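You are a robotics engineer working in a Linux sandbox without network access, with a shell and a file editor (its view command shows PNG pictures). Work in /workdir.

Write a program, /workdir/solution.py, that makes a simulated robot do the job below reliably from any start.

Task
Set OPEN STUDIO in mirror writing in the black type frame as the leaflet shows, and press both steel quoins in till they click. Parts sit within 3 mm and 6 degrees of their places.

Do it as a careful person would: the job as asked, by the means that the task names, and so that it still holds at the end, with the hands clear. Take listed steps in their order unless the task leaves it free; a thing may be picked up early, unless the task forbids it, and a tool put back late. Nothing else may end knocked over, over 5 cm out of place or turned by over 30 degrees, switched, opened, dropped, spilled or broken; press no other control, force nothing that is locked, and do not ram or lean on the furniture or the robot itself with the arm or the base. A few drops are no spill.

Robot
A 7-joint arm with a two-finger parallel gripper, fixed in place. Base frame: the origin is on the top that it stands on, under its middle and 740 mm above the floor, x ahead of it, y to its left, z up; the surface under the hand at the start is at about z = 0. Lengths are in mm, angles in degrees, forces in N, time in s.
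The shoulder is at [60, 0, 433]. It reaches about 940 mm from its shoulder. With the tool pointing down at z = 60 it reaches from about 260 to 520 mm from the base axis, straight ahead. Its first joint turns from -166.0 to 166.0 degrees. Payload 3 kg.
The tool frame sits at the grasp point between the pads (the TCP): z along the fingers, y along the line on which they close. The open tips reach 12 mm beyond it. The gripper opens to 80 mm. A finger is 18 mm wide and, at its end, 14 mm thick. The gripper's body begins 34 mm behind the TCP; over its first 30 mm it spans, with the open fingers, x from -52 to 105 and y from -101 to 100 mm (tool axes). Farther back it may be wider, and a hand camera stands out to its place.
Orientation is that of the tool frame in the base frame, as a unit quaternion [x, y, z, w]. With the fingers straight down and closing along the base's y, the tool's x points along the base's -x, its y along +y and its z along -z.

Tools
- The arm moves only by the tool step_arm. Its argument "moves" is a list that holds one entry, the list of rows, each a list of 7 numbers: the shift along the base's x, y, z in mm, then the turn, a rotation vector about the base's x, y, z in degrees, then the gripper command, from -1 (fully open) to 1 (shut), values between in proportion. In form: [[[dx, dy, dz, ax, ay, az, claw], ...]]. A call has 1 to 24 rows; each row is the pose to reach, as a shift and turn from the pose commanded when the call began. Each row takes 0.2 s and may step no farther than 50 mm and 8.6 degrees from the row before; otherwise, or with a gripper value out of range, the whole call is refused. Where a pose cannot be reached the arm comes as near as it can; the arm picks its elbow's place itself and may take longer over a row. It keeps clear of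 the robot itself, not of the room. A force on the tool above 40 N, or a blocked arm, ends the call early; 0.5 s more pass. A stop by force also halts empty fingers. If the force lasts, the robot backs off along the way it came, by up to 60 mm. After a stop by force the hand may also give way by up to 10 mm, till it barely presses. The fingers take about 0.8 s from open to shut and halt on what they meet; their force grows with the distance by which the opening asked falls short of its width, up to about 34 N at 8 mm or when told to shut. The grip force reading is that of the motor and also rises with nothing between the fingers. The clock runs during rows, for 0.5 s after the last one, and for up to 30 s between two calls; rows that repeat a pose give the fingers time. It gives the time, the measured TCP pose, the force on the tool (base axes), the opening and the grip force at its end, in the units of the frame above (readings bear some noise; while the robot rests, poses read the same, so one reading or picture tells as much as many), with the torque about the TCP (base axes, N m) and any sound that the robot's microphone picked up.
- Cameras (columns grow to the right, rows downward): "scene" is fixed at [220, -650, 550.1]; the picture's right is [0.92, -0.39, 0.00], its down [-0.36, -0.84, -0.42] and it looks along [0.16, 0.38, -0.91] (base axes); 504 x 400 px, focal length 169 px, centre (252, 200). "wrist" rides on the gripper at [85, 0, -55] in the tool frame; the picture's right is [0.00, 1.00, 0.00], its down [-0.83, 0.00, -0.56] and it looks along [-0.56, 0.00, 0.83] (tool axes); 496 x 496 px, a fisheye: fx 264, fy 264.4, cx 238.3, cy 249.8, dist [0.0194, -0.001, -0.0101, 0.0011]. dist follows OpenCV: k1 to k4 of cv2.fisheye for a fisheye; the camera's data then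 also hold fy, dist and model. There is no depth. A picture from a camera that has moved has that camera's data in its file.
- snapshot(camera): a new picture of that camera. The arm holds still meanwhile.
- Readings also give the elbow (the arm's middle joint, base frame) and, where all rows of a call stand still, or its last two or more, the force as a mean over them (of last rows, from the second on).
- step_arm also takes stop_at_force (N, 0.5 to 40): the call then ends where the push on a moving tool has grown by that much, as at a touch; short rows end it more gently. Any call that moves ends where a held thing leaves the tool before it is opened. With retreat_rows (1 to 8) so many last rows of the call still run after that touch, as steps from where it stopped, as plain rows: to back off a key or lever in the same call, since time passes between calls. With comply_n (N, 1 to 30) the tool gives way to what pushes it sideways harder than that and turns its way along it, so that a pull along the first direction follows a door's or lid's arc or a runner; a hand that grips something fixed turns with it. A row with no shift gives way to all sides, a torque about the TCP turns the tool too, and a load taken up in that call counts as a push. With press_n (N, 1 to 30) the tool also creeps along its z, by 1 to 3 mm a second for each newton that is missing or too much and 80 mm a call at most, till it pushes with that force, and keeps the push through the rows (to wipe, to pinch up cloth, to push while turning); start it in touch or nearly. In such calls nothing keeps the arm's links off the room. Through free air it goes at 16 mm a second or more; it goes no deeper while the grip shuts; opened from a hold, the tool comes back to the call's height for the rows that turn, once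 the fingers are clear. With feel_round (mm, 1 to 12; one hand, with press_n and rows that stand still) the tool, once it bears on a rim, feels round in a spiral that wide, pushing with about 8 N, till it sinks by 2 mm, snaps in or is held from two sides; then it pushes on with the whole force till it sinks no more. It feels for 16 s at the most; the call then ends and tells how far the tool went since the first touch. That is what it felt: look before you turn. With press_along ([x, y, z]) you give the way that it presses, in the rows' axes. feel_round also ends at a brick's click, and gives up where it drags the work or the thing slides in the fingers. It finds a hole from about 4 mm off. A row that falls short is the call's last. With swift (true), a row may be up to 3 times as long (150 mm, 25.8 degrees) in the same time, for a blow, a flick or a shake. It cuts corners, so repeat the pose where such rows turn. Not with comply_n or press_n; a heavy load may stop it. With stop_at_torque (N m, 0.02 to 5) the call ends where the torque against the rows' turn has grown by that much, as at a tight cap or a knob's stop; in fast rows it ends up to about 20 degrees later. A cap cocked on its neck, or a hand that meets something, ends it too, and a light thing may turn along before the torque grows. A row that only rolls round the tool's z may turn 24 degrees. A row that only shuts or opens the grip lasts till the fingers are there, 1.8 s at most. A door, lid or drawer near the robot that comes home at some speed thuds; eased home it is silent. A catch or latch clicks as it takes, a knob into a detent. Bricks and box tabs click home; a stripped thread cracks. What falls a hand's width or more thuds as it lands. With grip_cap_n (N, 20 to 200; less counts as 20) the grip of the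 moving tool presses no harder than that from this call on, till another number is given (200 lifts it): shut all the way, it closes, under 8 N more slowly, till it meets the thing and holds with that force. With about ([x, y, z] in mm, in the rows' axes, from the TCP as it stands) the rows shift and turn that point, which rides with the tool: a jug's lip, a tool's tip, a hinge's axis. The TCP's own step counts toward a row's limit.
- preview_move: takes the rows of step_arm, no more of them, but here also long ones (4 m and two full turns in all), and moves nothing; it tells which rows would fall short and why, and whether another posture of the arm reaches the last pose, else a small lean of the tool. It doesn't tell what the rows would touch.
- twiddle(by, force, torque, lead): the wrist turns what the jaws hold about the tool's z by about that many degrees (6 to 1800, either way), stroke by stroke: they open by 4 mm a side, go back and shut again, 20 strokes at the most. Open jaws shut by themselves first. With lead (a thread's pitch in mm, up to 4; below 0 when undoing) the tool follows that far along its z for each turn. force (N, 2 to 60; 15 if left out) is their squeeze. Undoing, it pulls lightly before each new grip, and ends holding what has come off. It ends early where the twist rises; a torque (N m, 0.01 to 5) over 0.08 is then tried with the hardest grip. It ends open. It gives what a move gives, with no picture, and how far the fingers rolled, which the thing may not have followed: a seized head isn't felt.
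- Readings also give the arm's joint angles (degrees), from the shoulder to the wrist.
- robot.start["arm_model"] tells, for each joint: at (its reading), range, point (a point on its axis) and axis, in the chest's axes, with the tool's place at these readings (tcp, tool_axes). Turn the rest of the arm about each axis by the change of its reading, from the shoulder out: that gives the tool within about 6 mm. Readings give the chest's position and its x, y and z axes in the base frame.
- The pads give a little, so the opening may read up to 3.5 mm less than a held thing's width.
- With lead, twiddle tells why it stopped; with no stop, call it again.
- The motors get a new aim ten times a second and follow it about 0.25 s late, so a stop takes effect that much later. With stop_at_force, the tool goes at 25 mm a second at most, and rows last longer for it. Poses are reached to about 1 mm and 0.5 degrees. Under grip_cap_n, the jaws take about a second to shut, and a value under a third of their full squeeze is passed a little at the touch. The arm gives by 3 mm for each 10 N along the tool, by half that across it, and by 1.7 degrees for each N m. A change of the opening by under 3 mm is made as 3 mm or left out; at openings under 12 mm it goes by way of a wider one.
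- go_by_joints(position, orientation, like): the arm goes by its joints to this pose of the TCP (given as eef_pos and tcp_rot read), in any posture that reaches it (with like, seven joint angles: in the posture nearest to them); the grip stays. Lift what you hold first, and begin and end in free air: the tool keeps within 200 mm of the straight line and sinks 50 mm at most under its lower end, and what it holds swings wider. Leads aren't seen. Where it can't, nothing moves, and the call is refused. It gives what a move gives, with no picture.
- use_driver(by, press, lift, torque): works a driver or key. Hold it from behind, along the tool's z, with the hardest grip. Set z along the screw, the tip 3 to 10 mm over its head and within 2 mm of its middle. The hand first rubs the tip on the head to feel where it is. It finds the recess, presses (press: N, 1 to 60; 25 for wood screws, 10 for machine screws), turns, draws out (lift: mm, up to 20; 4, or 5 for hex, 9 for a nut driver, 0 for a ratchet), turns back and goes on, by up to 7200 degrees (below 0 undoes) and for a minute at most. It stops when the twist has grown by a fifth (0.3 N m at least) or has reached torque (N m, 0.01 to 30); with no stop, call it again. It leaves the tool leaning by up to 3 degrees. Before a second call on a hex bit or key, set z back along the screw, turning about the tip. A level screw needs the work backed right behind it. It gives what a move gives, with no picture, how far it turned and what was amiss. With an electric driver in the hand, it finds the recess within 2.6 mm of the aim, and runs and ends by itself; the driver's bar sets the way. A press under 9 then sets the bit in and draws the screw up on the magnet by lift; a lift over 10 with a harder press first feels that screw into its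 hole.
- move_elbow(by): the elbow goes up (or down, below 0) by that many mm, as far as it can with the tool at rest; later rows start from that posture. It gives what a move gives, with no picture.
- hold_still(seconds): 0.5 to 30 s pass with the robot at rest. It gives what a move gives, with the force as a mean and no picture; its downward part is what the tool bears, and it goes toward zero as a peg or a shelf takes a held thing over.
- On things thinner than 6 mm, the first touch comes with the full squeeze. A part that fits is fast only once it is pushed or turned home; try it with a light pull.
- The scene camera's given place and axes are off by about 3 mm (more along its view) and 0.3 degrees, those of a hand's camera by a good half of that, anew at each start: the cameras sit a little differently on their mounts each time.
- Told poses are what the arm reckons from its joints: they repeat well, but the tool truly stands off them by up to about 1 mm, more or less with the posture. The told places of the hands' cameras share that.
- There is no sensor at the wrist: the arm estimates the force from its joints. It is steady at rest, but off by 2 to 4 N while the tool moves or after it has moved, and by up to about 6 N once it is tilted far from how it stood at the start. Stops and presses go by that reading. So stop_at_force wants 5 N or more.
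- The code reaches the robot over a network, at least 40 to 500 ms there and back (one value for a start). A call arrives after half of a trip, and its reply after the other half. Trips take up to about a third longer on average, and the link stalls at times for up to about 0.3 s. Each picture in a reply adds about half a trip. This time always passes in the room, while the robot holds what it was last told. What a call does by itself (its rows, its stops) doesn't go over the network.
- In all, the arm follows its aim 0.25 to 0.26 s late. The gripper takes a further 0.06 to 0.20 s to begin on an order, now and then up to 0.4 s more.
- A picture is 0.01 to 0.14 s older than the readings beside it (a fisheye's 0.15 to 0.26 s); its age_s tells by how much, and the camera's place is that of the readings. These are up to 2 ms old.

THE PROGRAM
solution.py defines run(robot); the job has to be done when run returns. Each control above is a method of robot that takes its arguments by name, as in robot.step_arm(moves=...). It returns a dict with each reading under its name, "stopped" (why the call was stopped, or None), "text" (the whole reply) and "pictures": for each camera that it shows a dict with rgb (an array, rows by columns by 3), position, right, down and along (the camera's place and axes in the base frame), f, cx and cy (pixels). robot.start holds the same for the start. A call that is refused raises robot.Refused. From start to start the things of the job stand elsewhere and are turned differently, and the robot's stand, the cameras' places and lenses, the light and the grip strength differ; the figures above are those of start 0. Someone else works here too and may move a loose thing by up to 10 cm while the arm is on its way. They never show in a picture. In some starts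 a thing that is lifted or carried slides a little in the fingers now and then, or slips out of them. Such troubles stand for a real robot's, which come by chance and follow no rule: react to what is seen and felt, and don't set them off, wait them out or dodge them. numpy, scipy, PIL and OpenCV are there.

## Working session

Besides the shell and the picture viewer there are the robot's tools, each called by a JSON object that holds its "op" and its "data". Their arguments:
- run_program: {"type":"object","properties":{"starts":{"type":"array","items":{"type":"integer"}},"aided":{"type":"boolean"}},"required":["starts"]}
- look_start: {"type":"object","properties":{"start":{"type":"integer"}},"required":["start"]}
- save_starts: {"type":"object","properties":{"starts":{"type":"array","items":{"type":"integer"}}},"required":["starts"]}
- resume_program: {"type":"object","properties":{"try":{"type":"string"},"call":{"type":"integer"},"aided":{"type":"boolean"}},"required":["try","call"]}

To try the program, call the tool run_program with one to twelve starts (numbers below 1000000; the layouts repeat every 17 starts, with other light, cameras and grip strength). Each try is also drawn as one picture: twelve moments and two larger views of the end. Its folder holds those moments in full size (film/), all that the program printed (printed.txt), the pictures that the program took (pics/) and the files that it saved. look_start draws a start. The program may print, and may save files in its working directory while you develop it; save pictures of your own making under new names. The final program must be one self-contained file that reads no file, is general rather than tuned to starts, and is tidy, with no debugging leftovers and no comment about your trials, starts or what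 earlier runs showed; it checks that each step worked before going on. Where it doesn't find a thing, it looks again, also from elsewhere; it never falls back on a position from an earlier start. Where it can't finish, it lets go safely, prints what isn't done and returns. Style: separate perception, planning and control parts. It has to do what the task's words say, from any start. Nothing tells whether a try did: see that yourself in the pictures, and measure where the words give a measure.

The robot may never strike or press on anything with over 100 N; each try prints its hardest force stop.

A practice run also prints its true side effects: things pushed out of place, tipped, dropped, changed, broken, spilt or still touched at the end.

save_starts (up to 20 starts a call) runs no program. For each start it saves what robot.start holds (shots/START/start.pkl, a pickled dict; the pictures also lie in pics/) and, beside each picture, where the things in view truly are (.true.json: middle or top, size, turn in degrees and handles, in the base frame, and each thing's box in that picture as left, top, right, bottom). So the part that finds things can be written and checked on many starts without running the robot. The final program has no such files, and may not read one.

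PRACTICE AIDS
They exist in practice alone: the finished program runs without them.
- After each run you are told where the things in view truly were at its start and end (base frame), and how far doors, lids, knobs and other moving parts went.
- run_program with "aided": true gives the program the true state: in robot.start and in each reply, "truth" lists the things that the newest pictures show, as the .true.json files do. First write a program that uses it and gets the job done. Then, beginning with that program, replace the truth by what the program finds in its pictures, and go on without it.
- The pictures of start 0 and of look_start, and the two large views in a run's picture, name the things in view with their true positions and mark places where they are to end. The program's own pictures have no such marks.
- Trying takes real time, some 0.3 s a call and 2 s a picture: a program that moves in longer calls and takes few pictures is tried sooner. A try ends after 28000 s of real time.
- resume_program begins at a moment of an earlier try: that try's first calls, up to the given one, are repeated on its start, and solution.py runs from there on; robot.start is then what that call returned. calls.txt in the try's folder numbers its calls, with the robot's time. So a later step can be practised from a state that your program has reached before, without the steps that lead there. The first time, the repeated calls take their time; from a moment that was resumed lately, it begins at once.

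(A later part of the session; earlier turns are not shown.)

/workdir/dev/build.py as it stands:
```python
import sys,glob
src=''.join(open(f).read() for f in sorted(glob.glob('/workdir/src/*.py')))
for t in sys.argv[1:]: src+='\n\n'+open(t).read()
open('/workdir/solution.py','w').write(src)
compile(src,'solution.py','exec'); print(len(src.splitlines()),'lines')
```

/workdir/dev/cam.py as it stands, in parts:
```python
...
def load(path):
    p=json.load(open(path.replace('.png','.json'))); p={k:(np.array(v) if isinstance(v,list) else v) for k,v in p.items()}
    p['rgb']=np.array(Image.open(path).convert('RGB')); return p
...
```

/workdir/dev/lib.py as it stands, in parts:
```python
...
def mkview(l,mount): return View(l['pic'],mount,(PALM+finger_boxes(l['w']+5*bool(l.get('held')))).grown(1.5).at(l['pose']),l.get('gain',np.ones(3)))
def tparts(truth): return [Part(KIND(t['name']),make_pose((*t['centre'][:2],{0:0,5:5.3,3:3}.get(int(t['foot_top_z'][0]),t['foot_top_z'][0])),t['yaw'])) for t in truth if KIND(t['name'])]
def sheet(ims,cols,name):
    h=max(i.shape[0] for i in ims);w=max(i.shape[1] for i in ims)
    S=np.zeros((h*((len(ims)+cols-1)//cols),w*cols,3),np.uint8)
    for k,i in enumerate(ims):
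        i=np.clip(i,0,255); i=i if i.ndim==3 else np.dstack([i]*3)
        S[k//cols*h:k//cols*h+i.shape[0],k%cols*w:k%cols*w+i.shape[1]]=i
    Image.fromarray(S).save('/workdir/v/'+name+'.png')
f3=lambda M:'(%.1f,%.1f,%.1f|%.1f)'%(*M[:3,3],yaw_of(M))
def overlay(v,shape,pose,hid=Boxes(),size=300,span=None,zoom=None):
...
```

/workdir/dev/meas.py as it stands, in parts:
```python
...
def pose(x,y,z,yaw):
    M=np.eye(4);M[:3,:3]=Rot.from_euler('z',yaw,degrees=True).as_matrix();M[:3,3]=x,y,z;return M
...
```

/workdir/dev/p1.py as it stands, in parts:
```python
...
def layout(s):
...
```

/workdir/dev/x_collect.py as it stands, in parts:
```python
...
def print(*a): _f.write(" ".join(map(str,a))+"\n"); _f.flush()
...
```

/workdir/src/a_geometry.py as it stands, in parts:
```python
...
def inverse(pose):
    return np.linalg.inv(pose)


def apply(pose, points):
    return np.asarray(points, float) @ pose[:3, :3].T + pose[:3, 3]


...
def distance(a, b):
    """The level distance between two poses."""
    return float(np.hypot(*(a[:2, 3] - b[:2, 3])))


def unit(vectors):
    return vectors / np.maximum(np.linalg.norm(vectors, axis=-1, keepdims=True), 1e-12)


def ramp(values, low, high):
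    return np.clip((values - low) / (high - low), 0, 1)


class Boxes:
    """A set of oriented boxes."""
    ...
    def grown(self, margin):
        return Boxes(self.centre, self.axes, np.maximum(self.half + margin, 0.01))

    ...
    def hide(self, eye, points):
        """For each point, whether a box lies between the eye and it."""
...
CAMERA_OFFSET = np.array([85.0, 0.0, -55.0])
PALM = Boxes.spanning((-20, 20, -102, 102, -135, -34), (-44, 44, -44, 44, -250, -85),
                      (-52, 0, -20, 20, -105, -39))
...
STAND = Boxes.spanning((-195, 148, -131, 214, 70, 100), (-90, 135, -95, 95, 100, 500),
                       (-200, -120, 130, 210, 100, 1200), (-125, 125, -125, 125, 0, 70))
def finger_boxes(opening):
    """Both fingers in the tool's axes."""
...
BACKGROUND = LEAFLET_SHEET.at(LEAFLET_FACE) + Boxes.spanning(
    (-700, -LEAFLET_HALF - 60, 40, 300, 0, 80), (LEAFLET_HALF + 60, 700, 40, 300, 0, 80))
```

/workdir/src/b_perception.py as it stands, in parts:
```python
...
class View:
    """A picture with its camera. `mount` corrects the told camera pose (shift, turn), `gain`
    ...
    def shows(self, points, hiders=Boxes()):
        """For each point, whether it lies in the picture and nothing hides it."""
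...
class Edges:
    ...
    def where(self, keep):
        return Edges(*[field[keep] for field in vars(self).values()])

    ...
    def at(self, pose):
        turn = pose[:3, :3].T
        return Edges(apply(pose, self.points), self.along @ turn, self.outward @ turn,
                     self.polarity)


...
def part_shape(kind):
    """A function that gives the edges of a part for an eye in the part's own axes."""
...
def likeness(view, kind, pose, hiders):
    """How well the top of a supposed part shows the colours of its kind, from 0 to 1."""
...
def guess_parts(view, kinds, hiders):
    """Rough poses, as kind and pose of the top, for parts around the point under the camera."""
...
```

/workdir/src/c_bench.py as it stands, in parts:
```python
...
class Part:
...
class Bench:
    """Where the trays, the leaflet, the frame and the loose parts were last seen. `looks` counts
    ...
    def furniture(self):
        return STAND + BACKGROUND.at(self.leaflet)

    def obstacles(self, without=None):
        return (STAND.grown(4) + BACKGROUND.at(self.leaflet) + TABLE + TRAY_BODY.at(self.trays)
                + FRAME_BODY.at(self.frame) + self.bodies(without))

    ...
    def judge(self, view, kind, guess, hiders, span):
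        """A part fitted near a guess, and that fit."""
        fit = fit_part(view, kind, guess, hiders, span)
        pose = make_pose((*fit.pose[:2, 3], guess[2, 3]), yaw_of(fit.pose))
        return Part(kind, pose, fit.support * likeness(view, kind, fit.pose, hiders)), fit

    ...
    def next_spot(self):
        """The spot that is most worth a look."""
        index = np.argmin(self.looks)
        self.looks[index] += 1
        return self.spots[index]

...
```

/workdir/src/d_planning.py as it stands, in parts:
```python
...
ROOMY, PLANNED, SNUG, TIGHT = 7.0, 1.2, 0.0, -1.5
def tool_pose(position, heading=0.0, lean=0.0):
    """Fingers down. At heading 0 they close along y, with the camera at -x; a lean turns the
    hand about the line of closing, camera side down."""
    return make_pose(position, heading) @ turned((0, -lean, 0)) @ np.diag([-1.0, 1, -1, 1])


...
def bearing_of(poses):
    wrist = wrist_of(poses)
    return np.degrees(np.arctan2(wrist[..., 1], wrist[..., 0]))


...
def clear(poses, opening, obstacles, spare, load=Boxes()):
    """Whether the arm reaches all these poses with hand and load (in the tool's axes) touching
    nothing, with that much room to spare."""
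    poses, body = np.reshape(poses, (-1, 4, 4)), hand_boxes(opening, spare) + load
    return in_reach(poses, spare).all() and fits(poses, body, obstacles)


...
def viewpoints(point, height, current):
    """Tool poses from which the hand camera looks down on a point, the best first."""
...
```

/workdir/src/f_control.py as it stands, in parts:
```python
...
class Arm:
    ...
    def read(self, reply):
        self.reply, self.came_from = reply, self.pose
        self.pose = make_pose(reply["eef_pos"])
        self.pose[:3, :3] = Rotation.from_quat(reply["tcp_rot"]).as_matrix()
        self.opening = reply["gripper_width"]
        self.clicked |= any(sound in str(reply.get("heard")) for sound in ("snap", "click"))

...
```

```bash
cd /workdir; sed -n 82,392p src/b_perception.py
```

```text
        corners = np.array(corners, float)
        return cls.join([cls.line((*a, z), (*b, z), unit(np.array([a[1] - b[1], b[0] - a[0], 0])),
                                  polarity, step)
                         for a, b in zip(corners, np.roll(corners, -1, 0))])

    @classmethod
    def rectangle(cls, span, z, polarity=EITHER, step=1.5):
        x0, x1, y0, y1 = span
        return cls.polygon([(x0, y1), (x1, y1), (x1, y0), (x0, y0)], z, polarity, step)

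    @classmethod
    def join(cls, sets):
        return cls(*[np.concatenate(field) for field in zip(*[vars(e).values() for e in sets])])

    def where(self, keep):
        return Edges(*[field[keep] for field in vars(self).values()])

    def facing(self, eye):
        return np.sum(self.outward * (eye - self.points), 1) > 0

    def at(self, pose):
        turn = pose[:3, :3].T
        return Edges(apply(pose, self.points), self.along @ turn, self.outward @ turn,
                     self.polarity)


def box_edges(size, eye):
    """The edges of a wooden box as seen from the eye."""
    half, middle, axes = np.array(size) / 2, np.array([0, 0, size[2] / 2]), np.eye(3)
    lines = []
    for k, s, t in product(range(3), (-1, 1), (-1, 1)):
        a, b = s * axes[(k + 1) % 3], t * axes[(k + 2) % 3]
        centre = middle + (a + b) * half
        lit = [n @ unit(eye - centre) > 0.04 for n in (a, b)]
        if any(lit):
            lines.append(Edges.line(centre - axes[k] * half, centre + axes[k] * half,
                                    b if lit[0] else a, WOODEN,
                                    size[k] / (40 if size[k] > 99 else 20)))
    return Edges.join(lines)


class Glyph:
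    """The raised face of a type block."""
    SCALE, SPAN = 10, 60

    def __init__(self, width, outlines):
        self.half = np.array([width, BLOCK_DEPTH]) / 2
        polygons = [np.array([p.split(",") for p in text.split()], float) for text in outlines]
        self.rim = Edges.join([Edges.polygon(p, TYPE_HEIGHT, LIGHTER, 1.2) for p in polygons])
        self.mask = np.zeros((self.SCALE * self.SPAN,) * 2, np.uint8)
        cv2.fillPoly(self.mask, [self.cells(p) for p in polygons], 1)

    def cells(self, points):
        cells = np.round((points[..., :2] + self.SPAN / 2) * self.SCALE)
        return np.clip(cells, 0, self.SCALE * self.SPAN - 1).astype(np.int32)

    def covers(self, points):
        cells = self.cells(points)
        return self.mask[cells[..., 1], cells[..., 0]] > 0

    def shades(self, points, eye):
        """Whether the line of sight through each point passes through the relief."""
        sight = (eye - points) / np.maximum(eye[2] - points[:, 2:], 1)
        return np.any([self.covers(points + sight * (z - points[:, 2:]))
                       for z in np.linspace(BODY_HEIGHT, TYPE_HEIGHT, 4)], 0)

    def edges(self, eye):
        """The border of the inked patch: the relief's foot on the near side, else its top."""
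        rim = self.rim.at(np.eye(4))
        rim.points[rim.facing(eye), 2] = BODY_HEIGHT + 0.2
        beside = rim.points + 0.7 * rim.outward
        behind = eye + (beside - eye) * (BODY_HEIGHT - eye[2]) / (beside[:, 2:] - eye[2])
        rim.polarity = np.where((abs(behind[:, :2]) < self.half).all(1), LIGHTER, EITHER)
        return rim.where(~self.shades(rim.points + rim.outward, eye))


GLYPHS = {kind: Glyph(*block) for kind, block in TYPE.items()}
CLOSE_VIEW = 185.0   # nearer than this, the edges of a block's body show well


def part_shape(kind):
    """A function that gives the edges of a part for an eye in the part's own axes."""
    x, y, z = SIZE[kind]

    def block(eye):
        glyph = GLYPHS[kind]
        if np.linalg.norm(eye) > CLOSE_VIEW:
            return glyph.edges(eye)
        body = box_edges((x, y, BODY_HEIGHT), eye)
        plain = ~glyph.shades(body.points - 1.5 * body.outward, eye)
        return Edges.join([glyph.edges(eye), body.where(plain)])

    def spacer(eye):
        return box_edges((x, y, z), eye)

    def quoin(eye):
        core = [Edges.line((2 - x / 2, s * QUOIN_CORE, z), (x / 2 - 2, s * QUOIN_CORE, z),
                           (0, s, 0), LIGHTER) for s in (-1, 1) if s * eye[1] > -25]
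        top = Edges.rectangle((-x / 2, x / 2, -y / 2, y / 2), z - 0.3)
        return Edges.join([*core, top.where(abs(top.points[:, 1]) > 4)])

    return block if kind in TYPE else quoin if kind == QUOIN else spacer


def frame_shape(eye):
    (a, b), (c, d) = FRAME_OUTER, FRAME_INNER
    outer = Edges.rectangle((-a, a, -b, b), RAIL_TOP, LIGHTER, 3)
    inner = Edges.rectangle((-c, c, -d, d), RAIL_TOP - 1.5, DARKER, 5)
    return Edges.join([outer.where(~outer.facing(eye)), inner.where(inner.facing(eye)),
                       Edges.rectangle(LABEL, RAIL_TOP, DARKER)])


def tray_shape(eye):
    a, b = TRAY_HALF
    rim = Edges.rectangle((-a, a, -b, b), TRAY_RIM, LIGHTER, 6)
    rim.points[rim.facing(eye), 2] = 0
    return rim


def leaflet_shape(eye):
    return Edges.join([Edges.polygon(p, 0, LIGHTER, 3) for p in LEAFLET_PRINTS]).at(LEAFLET_FACE)


def edge_axes(view, edges):
    """The pixels of edge points, and the ways along and out across them in the picture."""
    pixels = view.project(edges.points)
    along = unit(view.project(edges.points + 0.1 * edges.along) - pixels)
    normal = along[:, ::-1] * (-1, 1)
    outward = view.project(edges.points + 0.1 * edges.outward) - pixels
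    return pixels, along, normal * np.where(np.sum(normal * outward, 1) < 0, -1, 1)[:, None]


def edge_contrast(inside, outside, polarity):
    """How strong an edge is, from the colours on its two sides. Warm counts as light, so that
    wood stands out even from ink that glares."""
    change = outside - inside
    wood = ramp((inside[..., 0] + 4) / (inside[..., 2] + 4), 1.05, 1.25)
    unsigned = np.sqrt(np.mean(change ** 2, -1)) * np.where(polarity == WOODEN, wood, 1)
    return np.where(abs(polarity) == 1, polarity * (change @ (0.8, 0.35, -0.25)), unsigned)


def find_edges(view, edges, reach):
    """Search across each edge, `reach` pixels either way. Gives the normals in the picture,
    how far along them the edges were found, and their contrast (0 where there is none)."""
    pixels, along, normal = edge_axes(view, edges)
    steps = np.arange(-round(2 * reach) - 3, round(2 * reach) + 4) / 2
    across = pixels[:, None] + steps[:, None] * normal[:, None]
    profile = np.mean([view.colours(across + k * along[:, None]) for k in (-1, 0, 1)], 0)
    score = edge_contrast(profile[:, :-4], profile[:, 4:], edges.polarity[:, None])
    before, middle, after = score[:, :-2], score[:, 1:-1], score[:, 2:]
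    peaks = np.where((middle >= before) & (middle >= after), np.maximum(middle, 0), 0)
    best = np.argmax(np.sqrt(peaks) * (1 - 0.4 * (steps[3:-3] / reach) ** 2), 1)
    a, b, c, peak = (field[np.arange(len(best)), best] for field in (before, middle, after, peaks))
    offset = steps[best + 3] + np.clip(0.25 * (a - c) / np.minimum(a - 2 * b + c, -1e-6), -0.5, 0.5)
    return normal, offset, peak


@dataclass
class Evidence:
    """Edge offsets in pixels, their weights, and their slopes by a shift and a turn of the
    thing and of the camera, each in its own axes."""
    offset: np.ndarray
    weight: np.ndarray
    by_pose: np.ndarray
    by_camera: np.ndarray
    seen: float

    @classmethod
    def join(cls, sets):
        *arrays, seen = zip(*[vars(evidence).values() for evidence in sets])
        return cls(*map(np.concatenate, arrays), max(seen))


def edges_in_view(view, shape, pose, hiders):
    """The edges of a shape that the camera sees, and which share of them that is."""
    edges = shape(apply(inverse(pose), view.eye)).at(pose)
    shown = view.shows(edges.points, hiders)
    return edges.where(shown), shown.mean() if shown.sum() >= 8 else 0.0


def gather_evidence(view, shape, pose, hiders, reach):
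    placed, seen = edges_in_view(view, shape, pose, hiders)
    if not seen:
        return None
    normal, offset, contrast = find_edges(view, placed, reach)
    pixels = view.project(placed.points)
    slope = np.column_stack([np.sum(normal * (view.project(placed.points + 0.1 * axis) - pixels), 1)
                             for axis in np.eye(3)]) / 0.1

    def slopes(frame):
        local = slope @ frame[:3, :3]
        return np.hstack([local, np.radians(np.cross(apply(inverse(frame), placed.points), local))])

    return Evidence(offset, np.clip((contrast - 6) / 20, 0, 1), slopes(pose), -slopes(view.pose),
                    seen)


def robust_step(slopes, offset, weight, pull, sigma, scale):
    """The least squares step on the offsets, with outliers weighed down and with a prior
    that asks for the step `pull`, give or take `sigma`."""
    step = np.zeros(slopes.shape[1])
    for widen in (3, 2, 1, 1, 1):
        trust = weight / (1 + ((offset - slopes @ step) / (scale * widen)) ** 2) ** 2
        weighted = slopes.T * trust
        step = np.linalg.solve(weighted @ slopes + np.diag(sigma ** -2.0),
                               weighted @ offset + pull / sigma ** 2)
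    return step


# How far a pose may be from its first guess, by its own x, y, z and the turns about them.
RESTING = np.array([5, 5, 0.3, 0.03, 0.03, 8])
ON_TABLE = np.array([10, 10, 0.05, 0.01, 0.01, 5])
FALLEN = np.array([4, 4, 4, 10, 10, 10])
# How far to search for its edges, round by round, in pixels.
TRAY_REACHES, FALLEN_REACHES = (12, 8, 6, 4, 2.5, 1.5), (7, 5, 3, 2, 1.5, 1.5)


@dataclass
class Fit:
    pose: np.ndarray
    support: float = 0.0   # how well the picture bears out the edges in view, both ways, 0 to 1
    agreeing: float = 0.0  # the share of the edges in view that it bears out
    seen: float = 0.0      # the share of the edges that is in view


def fit_pose(views, shape, guess, sigma=RESTING, hiders=Boxes(), reaches=(6, 4, 2.5, 1.5, 1.5)):
    """Move a shape from a first guess until its edges lie on those of some pictures."""
    pose = guess
    for reach in reaches:
        found = [gather_evidence(view, shape, pose, hiders, reach) for view in views]
        if not any(found):
            return Fit(guess)
        found = Evidence.join(list(filter(None, found)))
        back = inverse(pose) @ guess
        pull = np.r_[back[:3, 3], rotvec_of(back)]
        step = robust_step(found.by_pose, found.offset, found.weight, pull, sigma, 0.5 * reach)
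        pose = pose @ turned(step[3:], step[:3])
    agrees = (abs(found.offset - found.by_pose @ step) < 0.9) * np.minimum(1, 3 * found.weight)
    telling = unit(found.by_pose[:, :2]) ** 2
    along_x, along_y = agrees @ telling / np.maximum(telling.sum(0), 1)
    return Fit(pose, float(np.sqrt(along_x * along_y)), agrees.mean(), found.seen)


def best_shift(view, shape, guess, hiders, span):
    """The guess, shifted by up to `span` (along its x, y, z) to where the edges are strongest."""
    edges, seen = edges_in_view(view, shape, guess, hiders)
    if not seen:
        return guess
    shifts = np.array(list(product(*[np.arange(-s, s + 0.1) for s in span])))
    pixels = view.project(edges.points + (shifts @ guess[:3, :3].T)[:, None])
    normal = 1.2 * edge_axes(view, edges)[2]
    inside, outside = view.colours(pixels - normal), view.colours(pixels + normal)
    score = np.tanh(edge_contrast(inside, outside, edges.polarity) / 35).mean(1)
    return guess @ make_pose(shifts[np.argmax(score)])


def fit_part(view, kind, guess, hiders=Boxes(), span=(4, 4, 0)):
    """The pose of a resting part near a guess."""
    shape, best = part_shape(kind), Fit(guess)
    for turn in (0, -2.5, 2.5) if kind in SPACERS else (0,):
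        if best.support < 0.7:
            start = best_shift(view, shape, guess @ make_pose(yaw=turn), hiders, span)
            fit = fit_pose([view], shape, start, RESTING, hiders, (4, 2.5, 1.5, 1.5))
            best = max(fit, best, key=lambda f: f.support)
    return best


def fit_held(view, kind, guess, closing):
    """The pose of a part that is held across its axis `closing`. It may have slid between the
    pads or turned about that axis."""
    shape, across = part_shape(kind), np.arange(3) == closing
    start = best_shift(view, shape, guess, Boxes(), np.where(across, 1, (2, 2, 0)))
    firm = fit_pose([view], shape, start, np.r_[0.6, 0.6, 0.2, 0.2, 0.2, 0.2], reaches=(3, 2, 1.5))
    sigma = np.r_[np.where(across, 0.4, 4), np.where(across, 8, 0.3)]
    tilts = (0,) if firm.agreeing > 0.8 else (0, -7, 7, -15, 15)
    starts = [best_shift(view, shape, guess @ turned(across * tilt), Boxes(), 9 * ~across)
              for tilt in tilts]
    loose = [fit_pose([view], shape, start, sigma, reaches=(5, 3, 2, 1.5, 1.5)) for start in starts]
    slid = max(loose, key=lambda fit: fit.agreeing)
    return slid if slid.agreeing > firm.agreeing + 0.12 else firm


def calibrate_mount(views, frame):
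    """The hand camera's error on its mount, from views of the frame from several sides.
    Gives that correction, the frame's pose and the least support among the views."""
    mount = np.zeros(6)
    sigma = np.array([10, 10, 0.05, 0.01, 0.01, 5, 3, 3, 3, 0.25, 0.25, 0.25])
    for reach in (8, 5, 3, 2, 1.5, 1.5):
        found = [gather_evidence(View(v.picture, mount, v.hand), frame_shape, frame, Boxes(), reach)
                 for v in views]
        if not all(found):
            return mount, frame, 0.0
        joint, pull = Evidence.join(found), np.r_[0, 0, -frame[2, 3], 0, 0, 0, -mount]
        step = robust_step(np.hstack([joint.by_pose, joint.by_camera]), joint.offset, joint.weight,
                           pull, sigma, 0.5 * reach)
        frame = frame @ make_pose(step[:3], step[5])
        mount = mount + step[6:]
    return mount, frame, min(np.mean((abs(f.offset) < 0.8) & (f.weight > 0.2)) for f in found)


def balance_white(views, frame):
    """The gains that make the frame's bed grey."""
    bed = apply(frame, list(product(range(-60, 61, 10), range(-40, 51, 10), [BED])))
    samples = [view.colours(view.project(bed)[None])[0][view.shows(bed)] for view in views]
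    colour = np.median(np.vstack(samples), 0)
    return colour.mean() / colour


# ======================================================================================
# Perception: finding things without a first guess
# ======================================================================================
```

```bash
cd /workdir; cat > dev/u9.py <<'E'
exec(open('/workdir/dev/lib.py').read())
ims=[]
for s,kind in ((456,'I'),(119,'U')):
    LG=pickle.load(open(f'runs/049_start{s}/log.pkl','rb'))
    T=[p for l in LG if l['truth'] for p in tparts(l['truth']) if p.kind==kind][0]
    for i,l in enumerate(LG):
        if 'search_at' not in l['tag']: continue
        v=mkview(l,l['mount']); b=l['bench']; B=Bench(b['trays'],b['leaflet'],b['frame']); H=B.furniture()
        if not v.shows(T.pose[None,:3,3]+(0,0,20),H)[0] or distance(T.pose,v.pose)>230: continue
        part,fit=B.judge(v,kind,T.pose,H,(4,4,0))
        g=[distance(t,T.pose) for k,t in guess_parts(v,[kind],H)]
        print(s,i,'gain',l['gain'],'dist %.0f'%distance(T.pose,v.pose),'q %.2f sup %.2f seen %.2f like %.2f'%(part.quality,fit.support,fit.seen,likeness(v,kind,fit.pose,H)),f3(inverse(T.pose)@fit.pose),'guess',np.round(g))
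        ims.append(overlay(v,part_shape(kind),fit.pose,H,240))
sheet(ims,6,'miss')
E
OMP_NUM_THREADS=1 python3 dev/u9.py
```

```text
456 7 gain [0.93 0.99 1.09] dist 167 q 0.45 sup 0.64 seen 1.00 like 0.71 (0.5,-1.2,-0.0|0.3) guess [227. 261. 254. 234.]
456 8 gain [0.93 0.99 1.09] dist 110 q 0.51 sup 0.70 seen 1.00 like 0.73 (1.3,0.3,-0.0|0.1) guess [106. 226.  80. 229.]
```

View /workdir/v/miss.png

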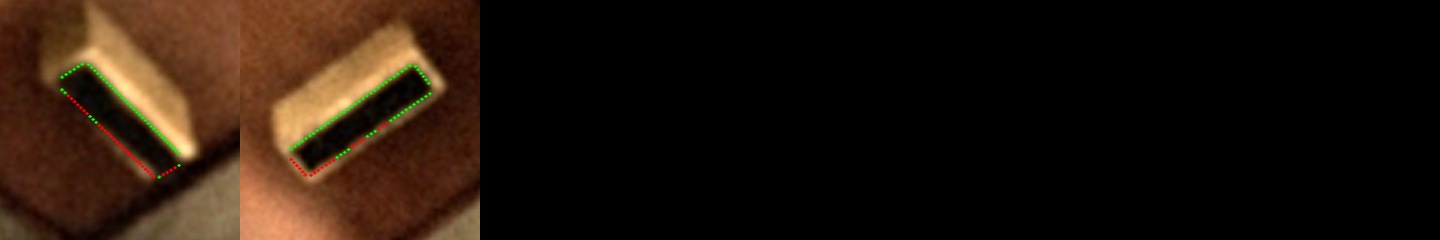

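```bash
cd /workdir; python3 dev/build.py dev/hooks.py
```

```text
2371 lines
```

{"op": "run_program", "data": {"starts": [456,119,118,151,541], "aided": true}}

```text
start 456: the program ran to its end; ended at 1383 s after 741 calls; force stops 0; side effects: none; picture: runs/050_start456/film.png
truly, at the start (base frame, mm): type frame middle [99.0, 534.0, 9.0], turned 44.0 degrees; leaf block middle [-25.0, 421.0, 17.0], turned 45.0 degrees; letter o block middle [-81.0, 364.0, 17.0], turned 44.0 degrees; letter p block middle [-6.0, 317.0, 17.0], turned 0.0 degrees; letter e block middle [-81.0, 477.0, 17.0], turned 49.0 degrees; letter n block middle [-138.0, 421.0, 17.0], turned 40.0 degrees; leaf block middle [290.0, 615.0, 17.0], turned 45.0 degrees; letter s block middle [32.0, 364.0, 17.0], turned 49.0 degrees; letter t block middle [-138.0, 308.0, 17.0], turned 41.0 degrees; letter u block middle [423.0, 629.0, 12.0], turned -67.0 degrees; letter d block middle [-194.0, 364.0, 17.0], turned 46.0 degrees; letter i block middle [-81.0, 251.0, 17.0], turned 40.0 degrees; letter o block middle [404.0, 730.0, 17.0], turned 163.0 degrees; narrow spacer bar middle [290.0, 707.0, 13.0], turned 45.0 degrees; wide spacer bar middle [255.0, 742.0, 13.0], turned 45.0 degrees; spring quoin middle [177.0, 742.0, 14.0], turned 45.0 degrees
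truly, at the end (base frame, mm): type frame middle [99.0, 534.0, 9.0], turned 44.0 degrees; leaf block middle [115.0, 616.0, 15.0], turned 44.0 degrees; letter o block middle [96.0, 597.0, 15.0], turned 44.0 degrees; letter p block middle [75.0, 577.0, 15.0], turned 44.0 degrees; letter e block middle [58.0, 561.0, 15.0], turned 44.0 degrees; letter n block middle [38.0, 542.0, 15.0], turned 44.0 degrees; leaf block middle [17.0, 522.0, 15.0], turned 44.0 degrees; letter s block middle [151.0, 575.0, 15.0], turned 44.0 degrees; letter t block middle [132.0, 557.0, 15.0], turned 44.0 degrees; letter u block middle [113.0, 539.0, 15.0], turned 44.0 degrees; letter d block middle [91.0, 518.0, 15.0], turned 44.0 degrees; letter i block middle [-81.0, 251.0, 17.0], turned 40.0 degrees; letter o block middle [404.0, 730.0, 17.0], turned 163.0 degrees; narrow spacer bar middle [84.0, 548.0, 11.0], turned 44.0 degrees; wide spacer bar middle [255.0, 742.0, 13.0], turned 45.0 degrees; spring quoin middle [177.0, 742.0, 14.0], turned 45.0 degrees
Trying again, as the leaf part was not where it had been.
Trying again, as the I part was not where it had been.
Stopped: no I part was found.
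Not done: I, O, wide spacer, quoin, quoin

start 119: the program ran to its end; ended at 1146 s after 572 calls; force stops 0; side effects: none; picture: runs/050_start119/film.png
truly, at the start (base frame, mm): type frame middle [311.0, -456.0, 9.0], turned -89.0 degrees; leaf block middle [321.0, -280.0, 17.0], turned -90.0 degrees; letter o block middle [321.0, -200.0, 17.0], turned -91.0 degrees; letter p block middle [241.0, -201.0, 17.0], turned -94.0 degrees; letter e block middle [401.0, -280.0, 17.0], turned -86.0 degrees; letter n block middle [401.0, -200.0, 17.0], turned -95.0 degrees; leaf block middle [230.0, -640.0, 17.0], turned -90.0 degrees; letter s block middle [241.0, -281.0, 17.0], turned -86.0 degrees; letter t block middle [321.0, -120.0, 17.0], turned -94.0 degrees; letter u block middle [105.0, -710.0, 12.0], turned 114.0 degrees; letter d block middle [401.0, -120.0, 17.0], turned -89.0 degrees; letter i block middle [165.0, -210.0, 12.0], turned 157.0 degrees; letter o block middle [230.0, -760.0, 17.0], turned -91.0 degrees; narrow spacer bar middle [295.0, -705.0, 13.0], turned -90.0 degrees; wide spacer bar middle [345.0, -705.0, 13.0], turned -90.0 degrees; spring quoin middle [400.0, -650.0, 14.0], turned -90.0 degrees
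truly, at the end (base frame, mm): type frame middle [311.0, -456.0, 9.0], turned -89.0 degrees; leaf block middle [360.0, -524.0, 15.0], turned -89.0 degrees; letter o block middle [360.0, -497.0, 15.0], turned -89.0 degrees; letter p block middle [359.0, -468.0, 15.0], turned -89.0 degrees; letter e block middle [359.0, -444.0, 15.0], turned -89.0 degrees; letter n block middle [359.0, -417.0, 15.0], turned -89.0 degrees; leaf block middle [358.0, -388.0, 15.0], turned -89.0 degrees; letter s block middle [306.0, -523.0, 15.0], turned -89.0 degrees; letter t block middle [306.0, -497.0, 15.0], turned -89.0 degrees; letter u block middle [305.0, -471.0, 15.0], turned -89.0 degrees; letter d block middle [305.0, -441.0, 15.0], turned -89.0 degrees; letter i block middle [305.0, -419.0, 15.0], turned 91.0 degrees; letter o block middle [304.0, -395.0, 15.0], turned -89.0 degrees; narrow spacer bar middle [332.0, -456.0, 11.0], turned -89.0 degrees; wide spacer bar middle [276.0, -456.0, 11.0], turned -89.0 degrees; spring quoin middle [255.0, -496.0, 12.0], turned -89.0 degrees
OPEN STUDIO is set and both quoins have clicked.

start 118: the program ran to its end; ended at 1001 s after 628 calls; force stops 0; side effects: none; picture: runs/050_start118/film.png
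truly, at the start (base frame, mm): type frame middle [525.0, -119.0, 9.0], turned 108.0 degrees; leaf block middle [421.0, 25.0, 17.0], turned -45.0 degrees; letter o block middle [364.0, 81.0, 17.0], turned -46.0 degrees; letter p block middle [308.0, 25.0, 17.0], turned -49.0 degrees; letter e block middle [477.0, 82.0, 17.0], turned -41.0 degrees; letter n block middle [421.0, 138.0, 17.0], turned -50.0 degrees; leaf block middle [615.0, -290.0, 17.0], turned -45.0 degrees; letter s block middle [364.0, -32.0, 17.0], turned -41.0 degrees; letter t block middle [308.0, 138.0, 17.0], turned -49.0 degrees; letter u block middle [564.0, -444.0, 12.0], turned -150.0 degrees; letter d block middle [364.0, 195.0, 17.0], turned -44.0 degrees; letter i block middle [240.0, 59.0, 17.0], turned -165.0 degrees; letter o block middle [692.0, -326.0, 17.0], turned -129.0 degrees; narrow spacer bar middle [707.0, -290.0, 13.0], turned -45.0 degrees; wide spacer bar middle [743.0, -254.0, 13.0], turned -45.0 degrees; spring quoin middle [743.0, -176.0, 14.0], turned -45.0 degrees
truly, at the end (base frame, mm): type frame middle [525.0, -119.0, 9.0], turned 108.0 degrees; leaf block middle [458.0, -68.0, 15.0], turned -72.0 degrees; letter o block middle [467.0, -94.0, 15.0], turned -72.0 degrees; letter p block middle [475.0, -121.0, 15.0], turned 108.0 degrees; letter e block middle [483.0, -144.0, 15.0], turned 108.0 degrees; letter n block middle [491.0, -170.0, 15.0], turned 108.0 degrees; leaf block middle [500.0, -198.0, 15.0], turned -72.0 degrees; letter s block middle [510.0, -54.0, 15.0], turned 108.0 degrees; letter t block middle [518.0, -78.0, 15.0], turned 108.0 degrees; letter u block middle [526.0, -103.0, 15.0], turned 108.0 degrees; letter d block middle [535.0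, -132.0, 15.0], turned 108.0 degrees; letter i block middle [542.0, -153.0, 15.0], turned 108.0 degrees; letter o block middle [550.0, -175.0, 15.0], turned -72.0 degrees; narrow spacer bar middle [505.0, -125.0, 11.0], turned -72.0 degrees; wide spacer bar middle [558.0, -108.0, 11.0], turned -72.0 degrees; spring quoin middle [567.0, -64.0, 12.0], turned -72.0 degrees
Trying again, as the fingers met something beside the P part.
Trying again, as the fingers met something beside the P part.
Trying again, as the leaf part met something in the frame.
Trying again, as the quoin part met something in the frame.
OPEN STUDIO is set and both quoins have clicked.

start 151: the program ran to its end; ended at 774 s after 524 calls; force stops 0; side effects: none; picture: runs/050_start151/film.png
truly, at the start (base frame, mm): type frame middle [330.0, -83.0, 9.0], turned -88.0 degrees; leaf block middle [315.0, 120.0, 17.0], turned -90.0 degrees; letter o block middle [315.0, 200.0, 17.0], turned -91.0 degrees; letter p block middle [242.0, 234.0, 17.0], turned -79.0 degrees; letter e block middle [395.0, 120.0, 17.0], turned -86.0 degrees; letter n block middle [395.0, 200.0, 17.0], turned -95.0 degrees; leaf block middle [230.0, -240.0, 17.0], turned -90.0 degrees; letter s block middle [235.0, 120.0, 17.0], turned -86.0 degrees; letter t block middle [315.0, 280.0, 17.0], turned -94.0 degrees; letter u block middle [149.0, -314.0, 12.0], turned 75.0 degrees; letter d block middle [395.0, 280.0, 17.0], turned -89.0 degrees; letter i block middle [253.0, 184.0, 17.0], turned 131.0 degrees; letter o block middle [252.0, -422.0, 17.0], turned -158.0 degrees; narrow spacer bar middle [295.0, -305.0, 13.0], turned -90.0 degrees; wide spacer bar middle [345.0, -305.0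, 13.0], turned -90.0 degrees; spring quoin middle [400.0, -250.0, 14.0], turned -90.0 degrees
truly, at the end (base frame, mm): type frame middle [330.0, -84.0, 9.0], turned -88.0 degrees; leaf block middle [381.0, -151.0, 15.0], turned -88.0 degrees; letter o block middle [380.0, -124.0, 15.0], turned -88.0 degrees; letter p block middle [379.0, -95.0, 15.0], turned -88.0 degrees; letter e block middle [378.0, -71.0, 15.0], turned -88.0 degrees; letter n block middle [377.0, -44.0, 15.0], turned -88.0 degrees; leaf block middle [375.0, -15.0, 15.0], turned -88.0 degrees; letter s block middle [327.0, -151.0, 15.0], turned -88.0 degrees; letter t block middle [326.0, -125.0, 15.0], turned -88.0 degrees; letter u block middle [325.0, -98.0, 15.0], turned -88.0 degrees; letter d block middle [323.0, -69.0, 15.0], turned -88.0 degrees; letter i block middle [323.0, -46.0, 15.0], turned 92.0 degrees; letter o block middle [322.0, -23.0, 15.0], turned -88.0 degrees; narrow spacer bar middle [351.0, -84.0, 11.0], turned -88.0 degrees; wide spacer bar middle [295.0, -85.0, 11.0], turned -88.0 degrees; spring quoin middle [275.0, -125.0, 12.0], turned -88.0 degrees
OPEN STUDIO is set and both quoins have clicked.

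start 541: the program ran to its end; ended at 1257 s after 741 calls; force stops 0; side effects: none; picture: runs/050_start541/film.png
truly, at the start (base frame, mm): type frame middle [99.0, 534.0, 9.0], turned 44.0 degrees; leaf block middle [-25.0, 421.0, 17.0], turned 45.0 degrees; letter o block middle [-81.0, 364.0, 17.0], turned 44.0 degrees; letter p block middle [-6.0, 317.0, 17.0], turned 0.0 degrees; letter e block middle [-81.0, 477.0, 17.0], turned 49.0 degrees; letter n block middle [-138.0, 421.0, 17.0], turned 40.0 degrees; leaf block middle [290.0, 615.0, 17.0], turned 45.0 degrees; letter s block middle [32.0, 364.0, 17.0], turned 49.0 degrees; letter t block middle [-138.0, 308.0, 17.0], turned 41.0 degrees; letter u block middle [423.0, 629.0, 12.0], turned -67.0 degrees; letter d block middle [-194.0, 364.0, 17.0], turned 46.0 degrees; letter i block middle [-81.0, 251.0, 17.0], turned 40.0 degrees; letter o block middle [404.0, 730.0, 17.0], turned 163.0 degrees; narrow spacer bar middle [290.0, 707.0, 13.0], turned 45.0 degrees; wide spacer bar middle [255.0, 742.0, 13.0], turned 45.0 degrees; spring quoin middle [177.0, 742.0, 14.0], turned 45.0 degrees
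truly, at the end (base frame, mm): type frame middle [99.0, 534.0, 9.0], turned 44.0 degrees; leaf block middle [115.0, 616.0, 15.0], turned 44.0 degrees; letter o block middle [96.0, 598.0, 15.0], turned 44.0 degrees; letter p block middle [75.0, 577.0, 15.0], turned 44.0 degrees; letter e block middle [58.0, 561.0, 15.0], turned 44.0 degrees; letter n block middle [38.0, 542.0, 15.0], turned 44.0 degrees; leaf block middle [16.0, 521.0, 15.0], turned 44.0 degrees; letter s block middle [151.0, 576.0, 15.0], turned 44.0 degrees; letter t block middle [132.0, 558.0, 15.0], turned 44.0 degrees; letter u block middle [113.0, 540.0, 15.0], turned 44.0 degrees; letter d block middle [92.0, 519.0, 15.0], turned 44.0 degrees; letter i block middle [76.0, 504.0, 15.0], turned 44.0 degrees; letter o block middle [59.0, 487.0, 15.0], turned -136.0 degrees; narrow spacer bar middle [84.0, 549.0, 11.0], turned 44.0 degrees; wide spacer bar middle [123.0, 509.0, 11.0], turned 44.0 degrees; spring quoin middle [166.0, 520.0, 12.0], turned 44.0 degrees
Trying again, as the O part slipped out.
Trying again, as the E part slipped out.
Trying again, as the quoin part met something in the frame.
OPEN STUDIO is set and both quoins have clicked.
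```

```bash
cd /workdir; python3 dev/build.py
```

```text
2280 lines
```

```bash
cd /workdir; python3 dev/build.py; md5sum solution.py; diff -rq src src_bak8; grep -n "== place 11" runs/050_start456/dev.txt; awk '/== place 11/{f=1} f' runs/050_start456/dev.txt | grep -vE "move_elbow|PREVIEW|review" | cut -c1-110 | head -40
```

```text
2280 lines
59095889ec71578c95441d0581153896  solution.py
Files src/b_perception.py and src_bak8/b_perception.py differ
Files src/d_planning.py and src_bak8/d_planning.py differ
Files src/g_job.py and src_bak8/g_job.py differ
429:== place 11 I (-38.0,-5.9,3.0|0.0)
== place 11 I (-38.0,-5.9,3.0|0.0)
384  753s find F-16.6,-42.7,75.2 f 2.9,-0.3,-1.5 w 79.6   
385  754s find F-16.6,-42.7,75.2 f 3.0,-0.2,-1.5 w 79.6   
387  757s go -35.1,402.3,160.1 f 3.3,2.1,0.2 w 79.6   [64, 17, 32, 151, -33, 17, -143]
389  snap 62 visit/search_at
   discover missing ['I']
390  762s find -35.4,402.5,160.0 f 1.8,3.3,-0.8 w 79.6   
392  764s go -120.5,431.0,159.6 f 3.4,1.5,-1.8 w 79.6   [98, 20, 12, 143, -13, 19, -148]
394  snap 63 visit/search_at
   discover missing ['I']
395  771s find -120.2,431.0,159.7 f 3.3,1.4,-1.9 w 79.6   
397  773s go -91.8,459.4,159.9 f 1.6,0.4,-0.1 w 79.6   [94, 21, 13, 139, -13, 20, -153]
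399  snap 64 visit/search_at
   discover missing ['I']
400  777s find -91.9,459.4,159.9 f 1.6,0.4,-0.1 w 79.6   
402  779s go -148.8,403.1,160.0 f 0.6,2.9,-2.7 w 79.6   [102, 18, 13, 145, -13, 18, -143]
404  snap 65 visit/search_at
   discover missing ['I']
405  783s find -148.4,403.2,160.0 f 0.9,2.8,-3.2 w 79.6   
407  785s go -62.7,487.7,160.2 f 2.0,2.8,-0.4 w 79.6   [92, 23, 11, 136, -11, 22, -158]
409  snap 66 visit/search_at
   discover missing ['I']
410  790s find -62.8,487.6,160.2 f 2.0,2.8,-0.4 w 79.6   
412  794s go 302.3,727.0,159.9 f 0.9,0.9,-0.8 w 79.6   [71, 60, 2, 64, -2, 55, -168]
413  snap 67 visit/search_at
   discover missing ['I']
414  800s find 302.1,727.1,159.9 f 0.9,0.8,-1.0 w 79.6   
416  802s go 330.7,698.9,160.4 f 2.0,2.1,-0.8 w 79.6   [68, 56, 2, 72, -2, 52, -170]
417  snap 68 visit/search_at
   discover missing ['I']
418  805s find 330.5,699.0,160.3 f 2.0,2.1,-0.8 w 79.6   
419  806s find 330.5,699.0,160.3 f 2.1,2.1,-0.8 w 79.6   
421  809s go F88.7,85.0,159.9 f 1.7,-0.1,-1.4 w 79.6   [78, 41, 8, 101, -9, 38, -178]
422  snap 69 visit/search_at
   discover missing ['I']
423  812s find F89.0,84.7,159.8 f 2.1,-0.0,-1.4 w 79.6   
425  816s go 73.6,349.0,160.1 f 2.4,1.2,-0.7 w 79.6   [97, 8, -8, 164, 6, 8, -97]
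426  snap 70 visit/search_at
   discover missing ['I']
427  819s find 73.7,349.0,160.0 f 2.4,1.2,-0.7 w 79.6   
```

```bash
cd /workdir; cat > dev/u9.py <<'E'
exec(open('/workdir/dev/lib.py').read())
ims=[]
for run,kind in (('050_start456','I'),):
    LG=pickle.load(open(f'runs/{run}/log.pkl','rb'))
    T=[p for l in LG if l['truth'] for p in tparts(l['truth']) if p.kind==kind][0]
    for i,l in enumerate(LG):
        if not l['bench']: continue
        v=mkview(l,l['mount']); b=l['bench']; B=Bench(b['trays'],b['leaflet'],b['frame']); H=B.furniture()
        if not v.shows(T.pose[None,:3,3]+(0,0,20),H)[0] or distance(T.pose,v.pose)>135: continue
        part,fit=B.judge(v,kind,T.pose,H,(4,4,0))
        g=[distance(t,T.pose) for k,t in guess_parts(v,[kind],H)]
        print(i,l['tag'],'dist %.0f h %.0f'%(distance(T.pose,v.pose),v.eye[2]),'q %.2f sup %.2f seen %.2f like %.2f'%(part.quality,fit.support,fit.seen,likeness(v,kind,fit.pose,H)),f3(inverse(T.pose)@fit.pose),'guess',np.round(g),[f3(inverse(T.pose)@p[1]) for p in b['parts'] if p[0]==kind])
        ims.append(overlay(v,part_shape(kind),fit.pose,H,200))
sheet(ims,8,'miss')
E
OMP_NUM_THREADS=1 python3 dev/u9.py | cut -c1-190
```

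```text
6 visit/search_at dist 110 h 216 q 0.47 sup 0.63 seen 1.00 like 0.75 (1.1,0.2,-0.0|0.2) guess [106. 227. 230.  82.] []
49 approach/_approach dist 123 h 109 q 0.61 sup 0.71 seen 1.00 like 0.86 (0.2,-0.8,0.2|0.4) guess [ 3. 80. 65. 96.] []
```

View /workdir/v/miss.png

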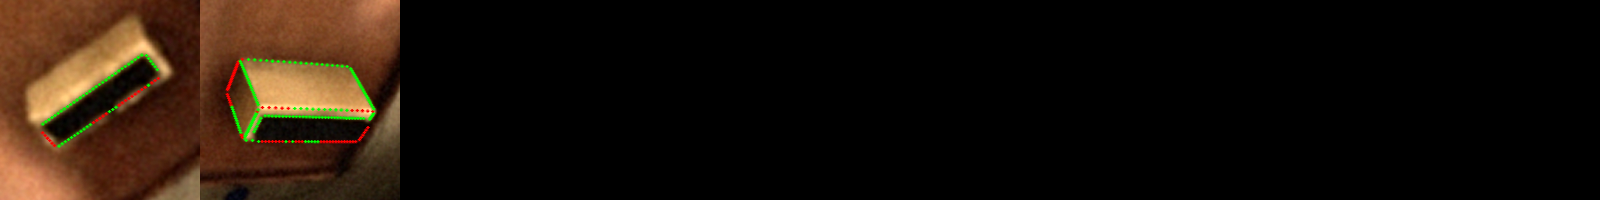

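```bash
cd /workdir; awk '/== place 11/{f=1} f' runs/050_start456/dev.txt | grep -E "TROUBLE|FORGET|missing \[\]|grip" | cut -c1-110 | head; cat > dev/u10.py <<'E'
exec(open('/workdir/dev/lib.py').read())
LG=pickle.load(open('runs/050_start456/log.pkl','rb')); kind='I'
T=[p for l in LG if l['truth'] for p in tparts(l['truth']) if p.kind==kind][0]
out=[]; ims=[]; last=None
for i,l in enumerate(LG):
    if not l['bench'] or not ('search_at' in l['tag'] or 'look_round' in l['tag']): continue
    v=mkview(l,l['mount']); b=l['bench']; B=Bench(b['trays'],b['leaflet'],b['frame']); H=B.furniture()
    d=distance(T.pose,v.pose)
    if d<220 and v.shows(T.pose[None,:3,3]+(0,0,20),H)[0]:
        part,fit=B.judge(v,kind,T.pose,H,(4,4,0)); g=min(distance(t,T.pose) for k,t in guess_parts(v,[kind],H))
        out.append('%d:d%.0f/q%.2f/g%.0f'%(i,d,part.quality,g))
print(*out)
for i,l in enumerate(LG):
    P=[p for p in (l['bench'] or {}).get('parts',[]) if p[0]==kind]
    if P:
        print(i,l['tag'],f3(P[0][1]),'%.2f'%P[0][2]); 
        if not ims:
            for k in (i-1,i): ims.append(overlay(mkview(LG[k],LG[k]['mount']),part_shape(kind),P[0][1],Boxes(),300,zoom=3))
print('truth',f3(T.pose)); 
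cur=tool_pose((100,500,160),90)
B=Bench(b['trays'],b['leaflet'],b['frame']); B.parts=[Part(*p) for p in b['parts']]
for p in [p for p in viewpoints(T.pose[:3,3],160,cur) if clear(p,80,B.obstacles(),ROOMY)][:5]: print(f3(p),'cam',apply(p,CAMERA_OFFSET))
sheet(ims,2,'miss')
E
OMP_NUM_THREADS=1 python3 dev/u10.py | cut -c1-700
```

```text
   discover missing []
   FORGET I (225.9,528.0,0.0|132.7)
TROUBLE the I part was not where it had been
TROUBLE no I part was found
5:d167/q0.41/g229 6:d110/q0.47/g82
88 approach/_approach (225.9,528.0,0.0|132.7) 0.59
truth (-81.0,251.0,5.3|40.0)
(-81.0,311.0,160.0|-90.0) cam [-81. 226. 215.]
(-81.0,311.0,160.0|-60.0) cam [-38.5  237.39 215.  ]
(-21.0,311.0,160.0|-120.0) cam [-63.5  237.39 215.  ]
(-21.0,311.0,160.0|-150.0) cam [-94.61 268.5  215.  ]
(-141.0,311.0,160.0|-60.0) cam [-98.5  237.39 215.  ]
```

View /workdir/v/miss.png

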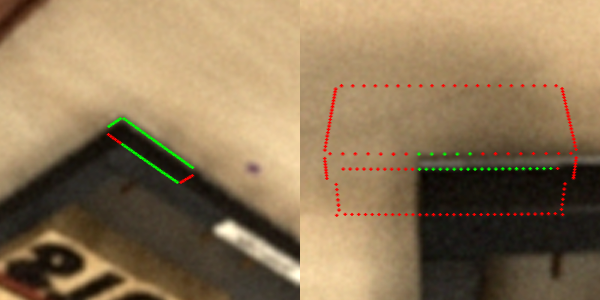

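```bash
cd /workdir; cat > dev/u11.py <<'E'
exec(open('/workdir/dev/p1.py').read().split("if __name__")[0])
LENS=dict(f=264,fy=264.4,cx=238.3,cy=249.8,dist=[0.0194,-0.001,-0.0101,0.0011],model='fisheye',rgb=np.zeros((496,496,3),np.uint8))
CAM=np.eye(4); CAM[:3,:3]=np.column_stack([(0,1,0),unit(np.array([-.83,0,-.56])),unit(np.array([-.56,0,.83]))]); CAM[:3,3]=CAMERA_OFFSET
def view(p):
    c=p@CAM; return View(dict(LENS,position=c[:3,3],right=c[:3,0],down=c[:3,1],along=c[:3,2]),np.zeros(6),(PALM+finger_boxes(80)).grown(1.5).at(p))
def old(B,v,sl,sh): return sh&(sl<1)
def r1(B,v,sl,sh): return ramp(sl,1.1,.2)*np.where(sh,1,.6)
def r2(B,v,sl,sh): return ramp(sl,.9,.1)*np.where(sh,1,.6)
def r3(B,v,sl,sh): return ramp(sl,1.,.2)
def r4(B,v,sl,sh): return ramp(sl,.8,.2)
R={}
for name in sys.argv[1:]:
    rule=globals()[name]; res={.35:[],.8:[]}
    for s in (0,1,3,5,8,11,14,15):
        B=layout(s); O=B.obstacles(); H=B.furniture(); cur=tool_pose((*B.frame[:2,3],160),bearing_of(B.frame)+45)
        rng=np.random.default_rng(0); T=np.vstack([apply(t,np.c_[rng.uniform(-150,150,60),rng.uniform(-210,110,60),np.full(60,22)]) for t in B.trays])
        T=T[~(STAND.grown(25)+BACKGROUND.at(B.leaflet).grown(25)).hide(np.array([0,0,3000.]),T)]; T=T[np.hypot(*(T[:,:2]-(60,0)).T)<800]
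        first={k:np.full(len(T),99) for k in res}
        todo=[apply(t,(0,y,0)) for t,y in product(B.trays,(40,-110))]
        for n in range(44):
            pt=todo[n] if n<4 else B.next_spot()
            p=next((g for g in viewpoints(pt,160,cur) if clear(g,80,O,ROOMY)),None)
            if p is None: continue
            cur=p; v=view(p); shows=lambda P,r:np.all([v.shows(P+(x,y,0),H) for x,y in product((-r,r),repeat=2)],0)
            B.looks+=rule(B,v,np.hypot(*(B.spots-v.eye)[:,:2].T)/v.eye[2],shows(B.spots,30))
            sl=np.hypot(*(T-v.eye)[:,:2].T)/v.eye[2]; ok=shows(T,20)
            for k in res: first[k]=np.minimum(first[k],np.where(ok&(sl<k),n,99))
        for k in res: res[k]+=list(first[k])
    print(name,*['| slant %.2f: <=4 %.2f <=12 %.2f <=24 %.2f <=44 %.2f'%(k,*[np.mean(np.array(a)<m) for m in (4,12,24,44)]) for k,a in res.items()],flush=True)
E
export OMP_NUM_THREADS=1; (timeout 560 python3 dev/u11.py old r1 r2 > ua.txt 2>&1 & timeout 560 python3 dev/u11.py r3 r4 > ub.txt 2>&1; wait); cat ua.txt ub.txt | cut -c1-200
```

```text
old | slant 0.35: <=4 0.34 <=12 0.50 <=24 0.57 <=44 0.66 | slant 0.80: <=4 0.85 <=12 0.97 <=24 1.00 <=44 1.00
r1 | slant 0.35: <=4 0.34 <=12 0.43 <=24 0.53 <=44 0.67 | slant 0.80: <=4 0.85 <=12 0.97 <=24 0.99 <=44 1.00
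r2 | slant 0.35: <=4 0.34 <=12 0.51 <=24 0.61 <=44 0.79 | slant 0.80: <=4 0.85 <=12 0.98 <=24 1.00 <=44 1.00
r3 | slant 0.35: <=4 0.34 <=12 0.46 <=24 0.57 <=44 0.73 | slant 0.80: <=4 0.85 <=12 0.98 <=24 0.99 <=44 1.00
r4 | slant 0.35: <=4 0.34 <=12 0.55 <=24 0.65 <=44 0.81 | slant 0.80: <=4 0.85 <=12 0.95 <=24 0.99 <=44 1.00
```

```bash
cd /workdir; sed -i 's/^R={}/def r5(B,v,sl,sh): return ramp(sl,.8,.2)*B.rem*1.5\ndef r6(B,v,sl,sh): return ramp(sl,.7,.2)\nR={}/; s/O=B.obstacles(); H/B.rem=B.looks.copy(); O=B.obstacles(); H/; s/range(44)/range(76)/; s/(4,12,24,44)/(12,24,44,76)/; s/<=4 %.2f <=12 %.2f <=24 %.2f <=44 %.2f/<=12 %.2f <=24 %.2f <=44 %.2f <=76 %.2f/' dev/u11.py; export OMP_NUM_THREADS=1; (timeout 570 python3 dev/u11.py r4 old > ua.txt 2>&1 & timeout 570 python3 dev/u11.py r5 r6 > ub.txt 2>&1; wait); cat ua.txt ub.txt | cut -c1-200
```

```text
r4 | slant 0.35: <=12 0.55 <=24 0.65 <=44 0.81 <=76 0.90 | slant 0.80: <=12 0.95 <=24 0.99 <=44 1.00 <=76 1.00
old | slant 0.35: <=12 0.50 <=24 0.57 <=44 0.66 <=76 0.71 | slant 0.80: <=12 0.97 <=24 1.00 <=44 1.00 <=76 1.00
r5 | slant 0.35: <=12 0.56 <=24 0.70 <=44 0.84 <=76 0.95 | slant 0.80: <=12 0.91 <=24 0.99 <=44 1.00 <=76 1.00
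r6 | slant 0.35: <=12 0.63 <=24 0.73 <=44 0.86 <=76 0.95 | slant 0.80: <=12 0.96 <=24 1.00 <=44 1.00 <=76 1.00
```

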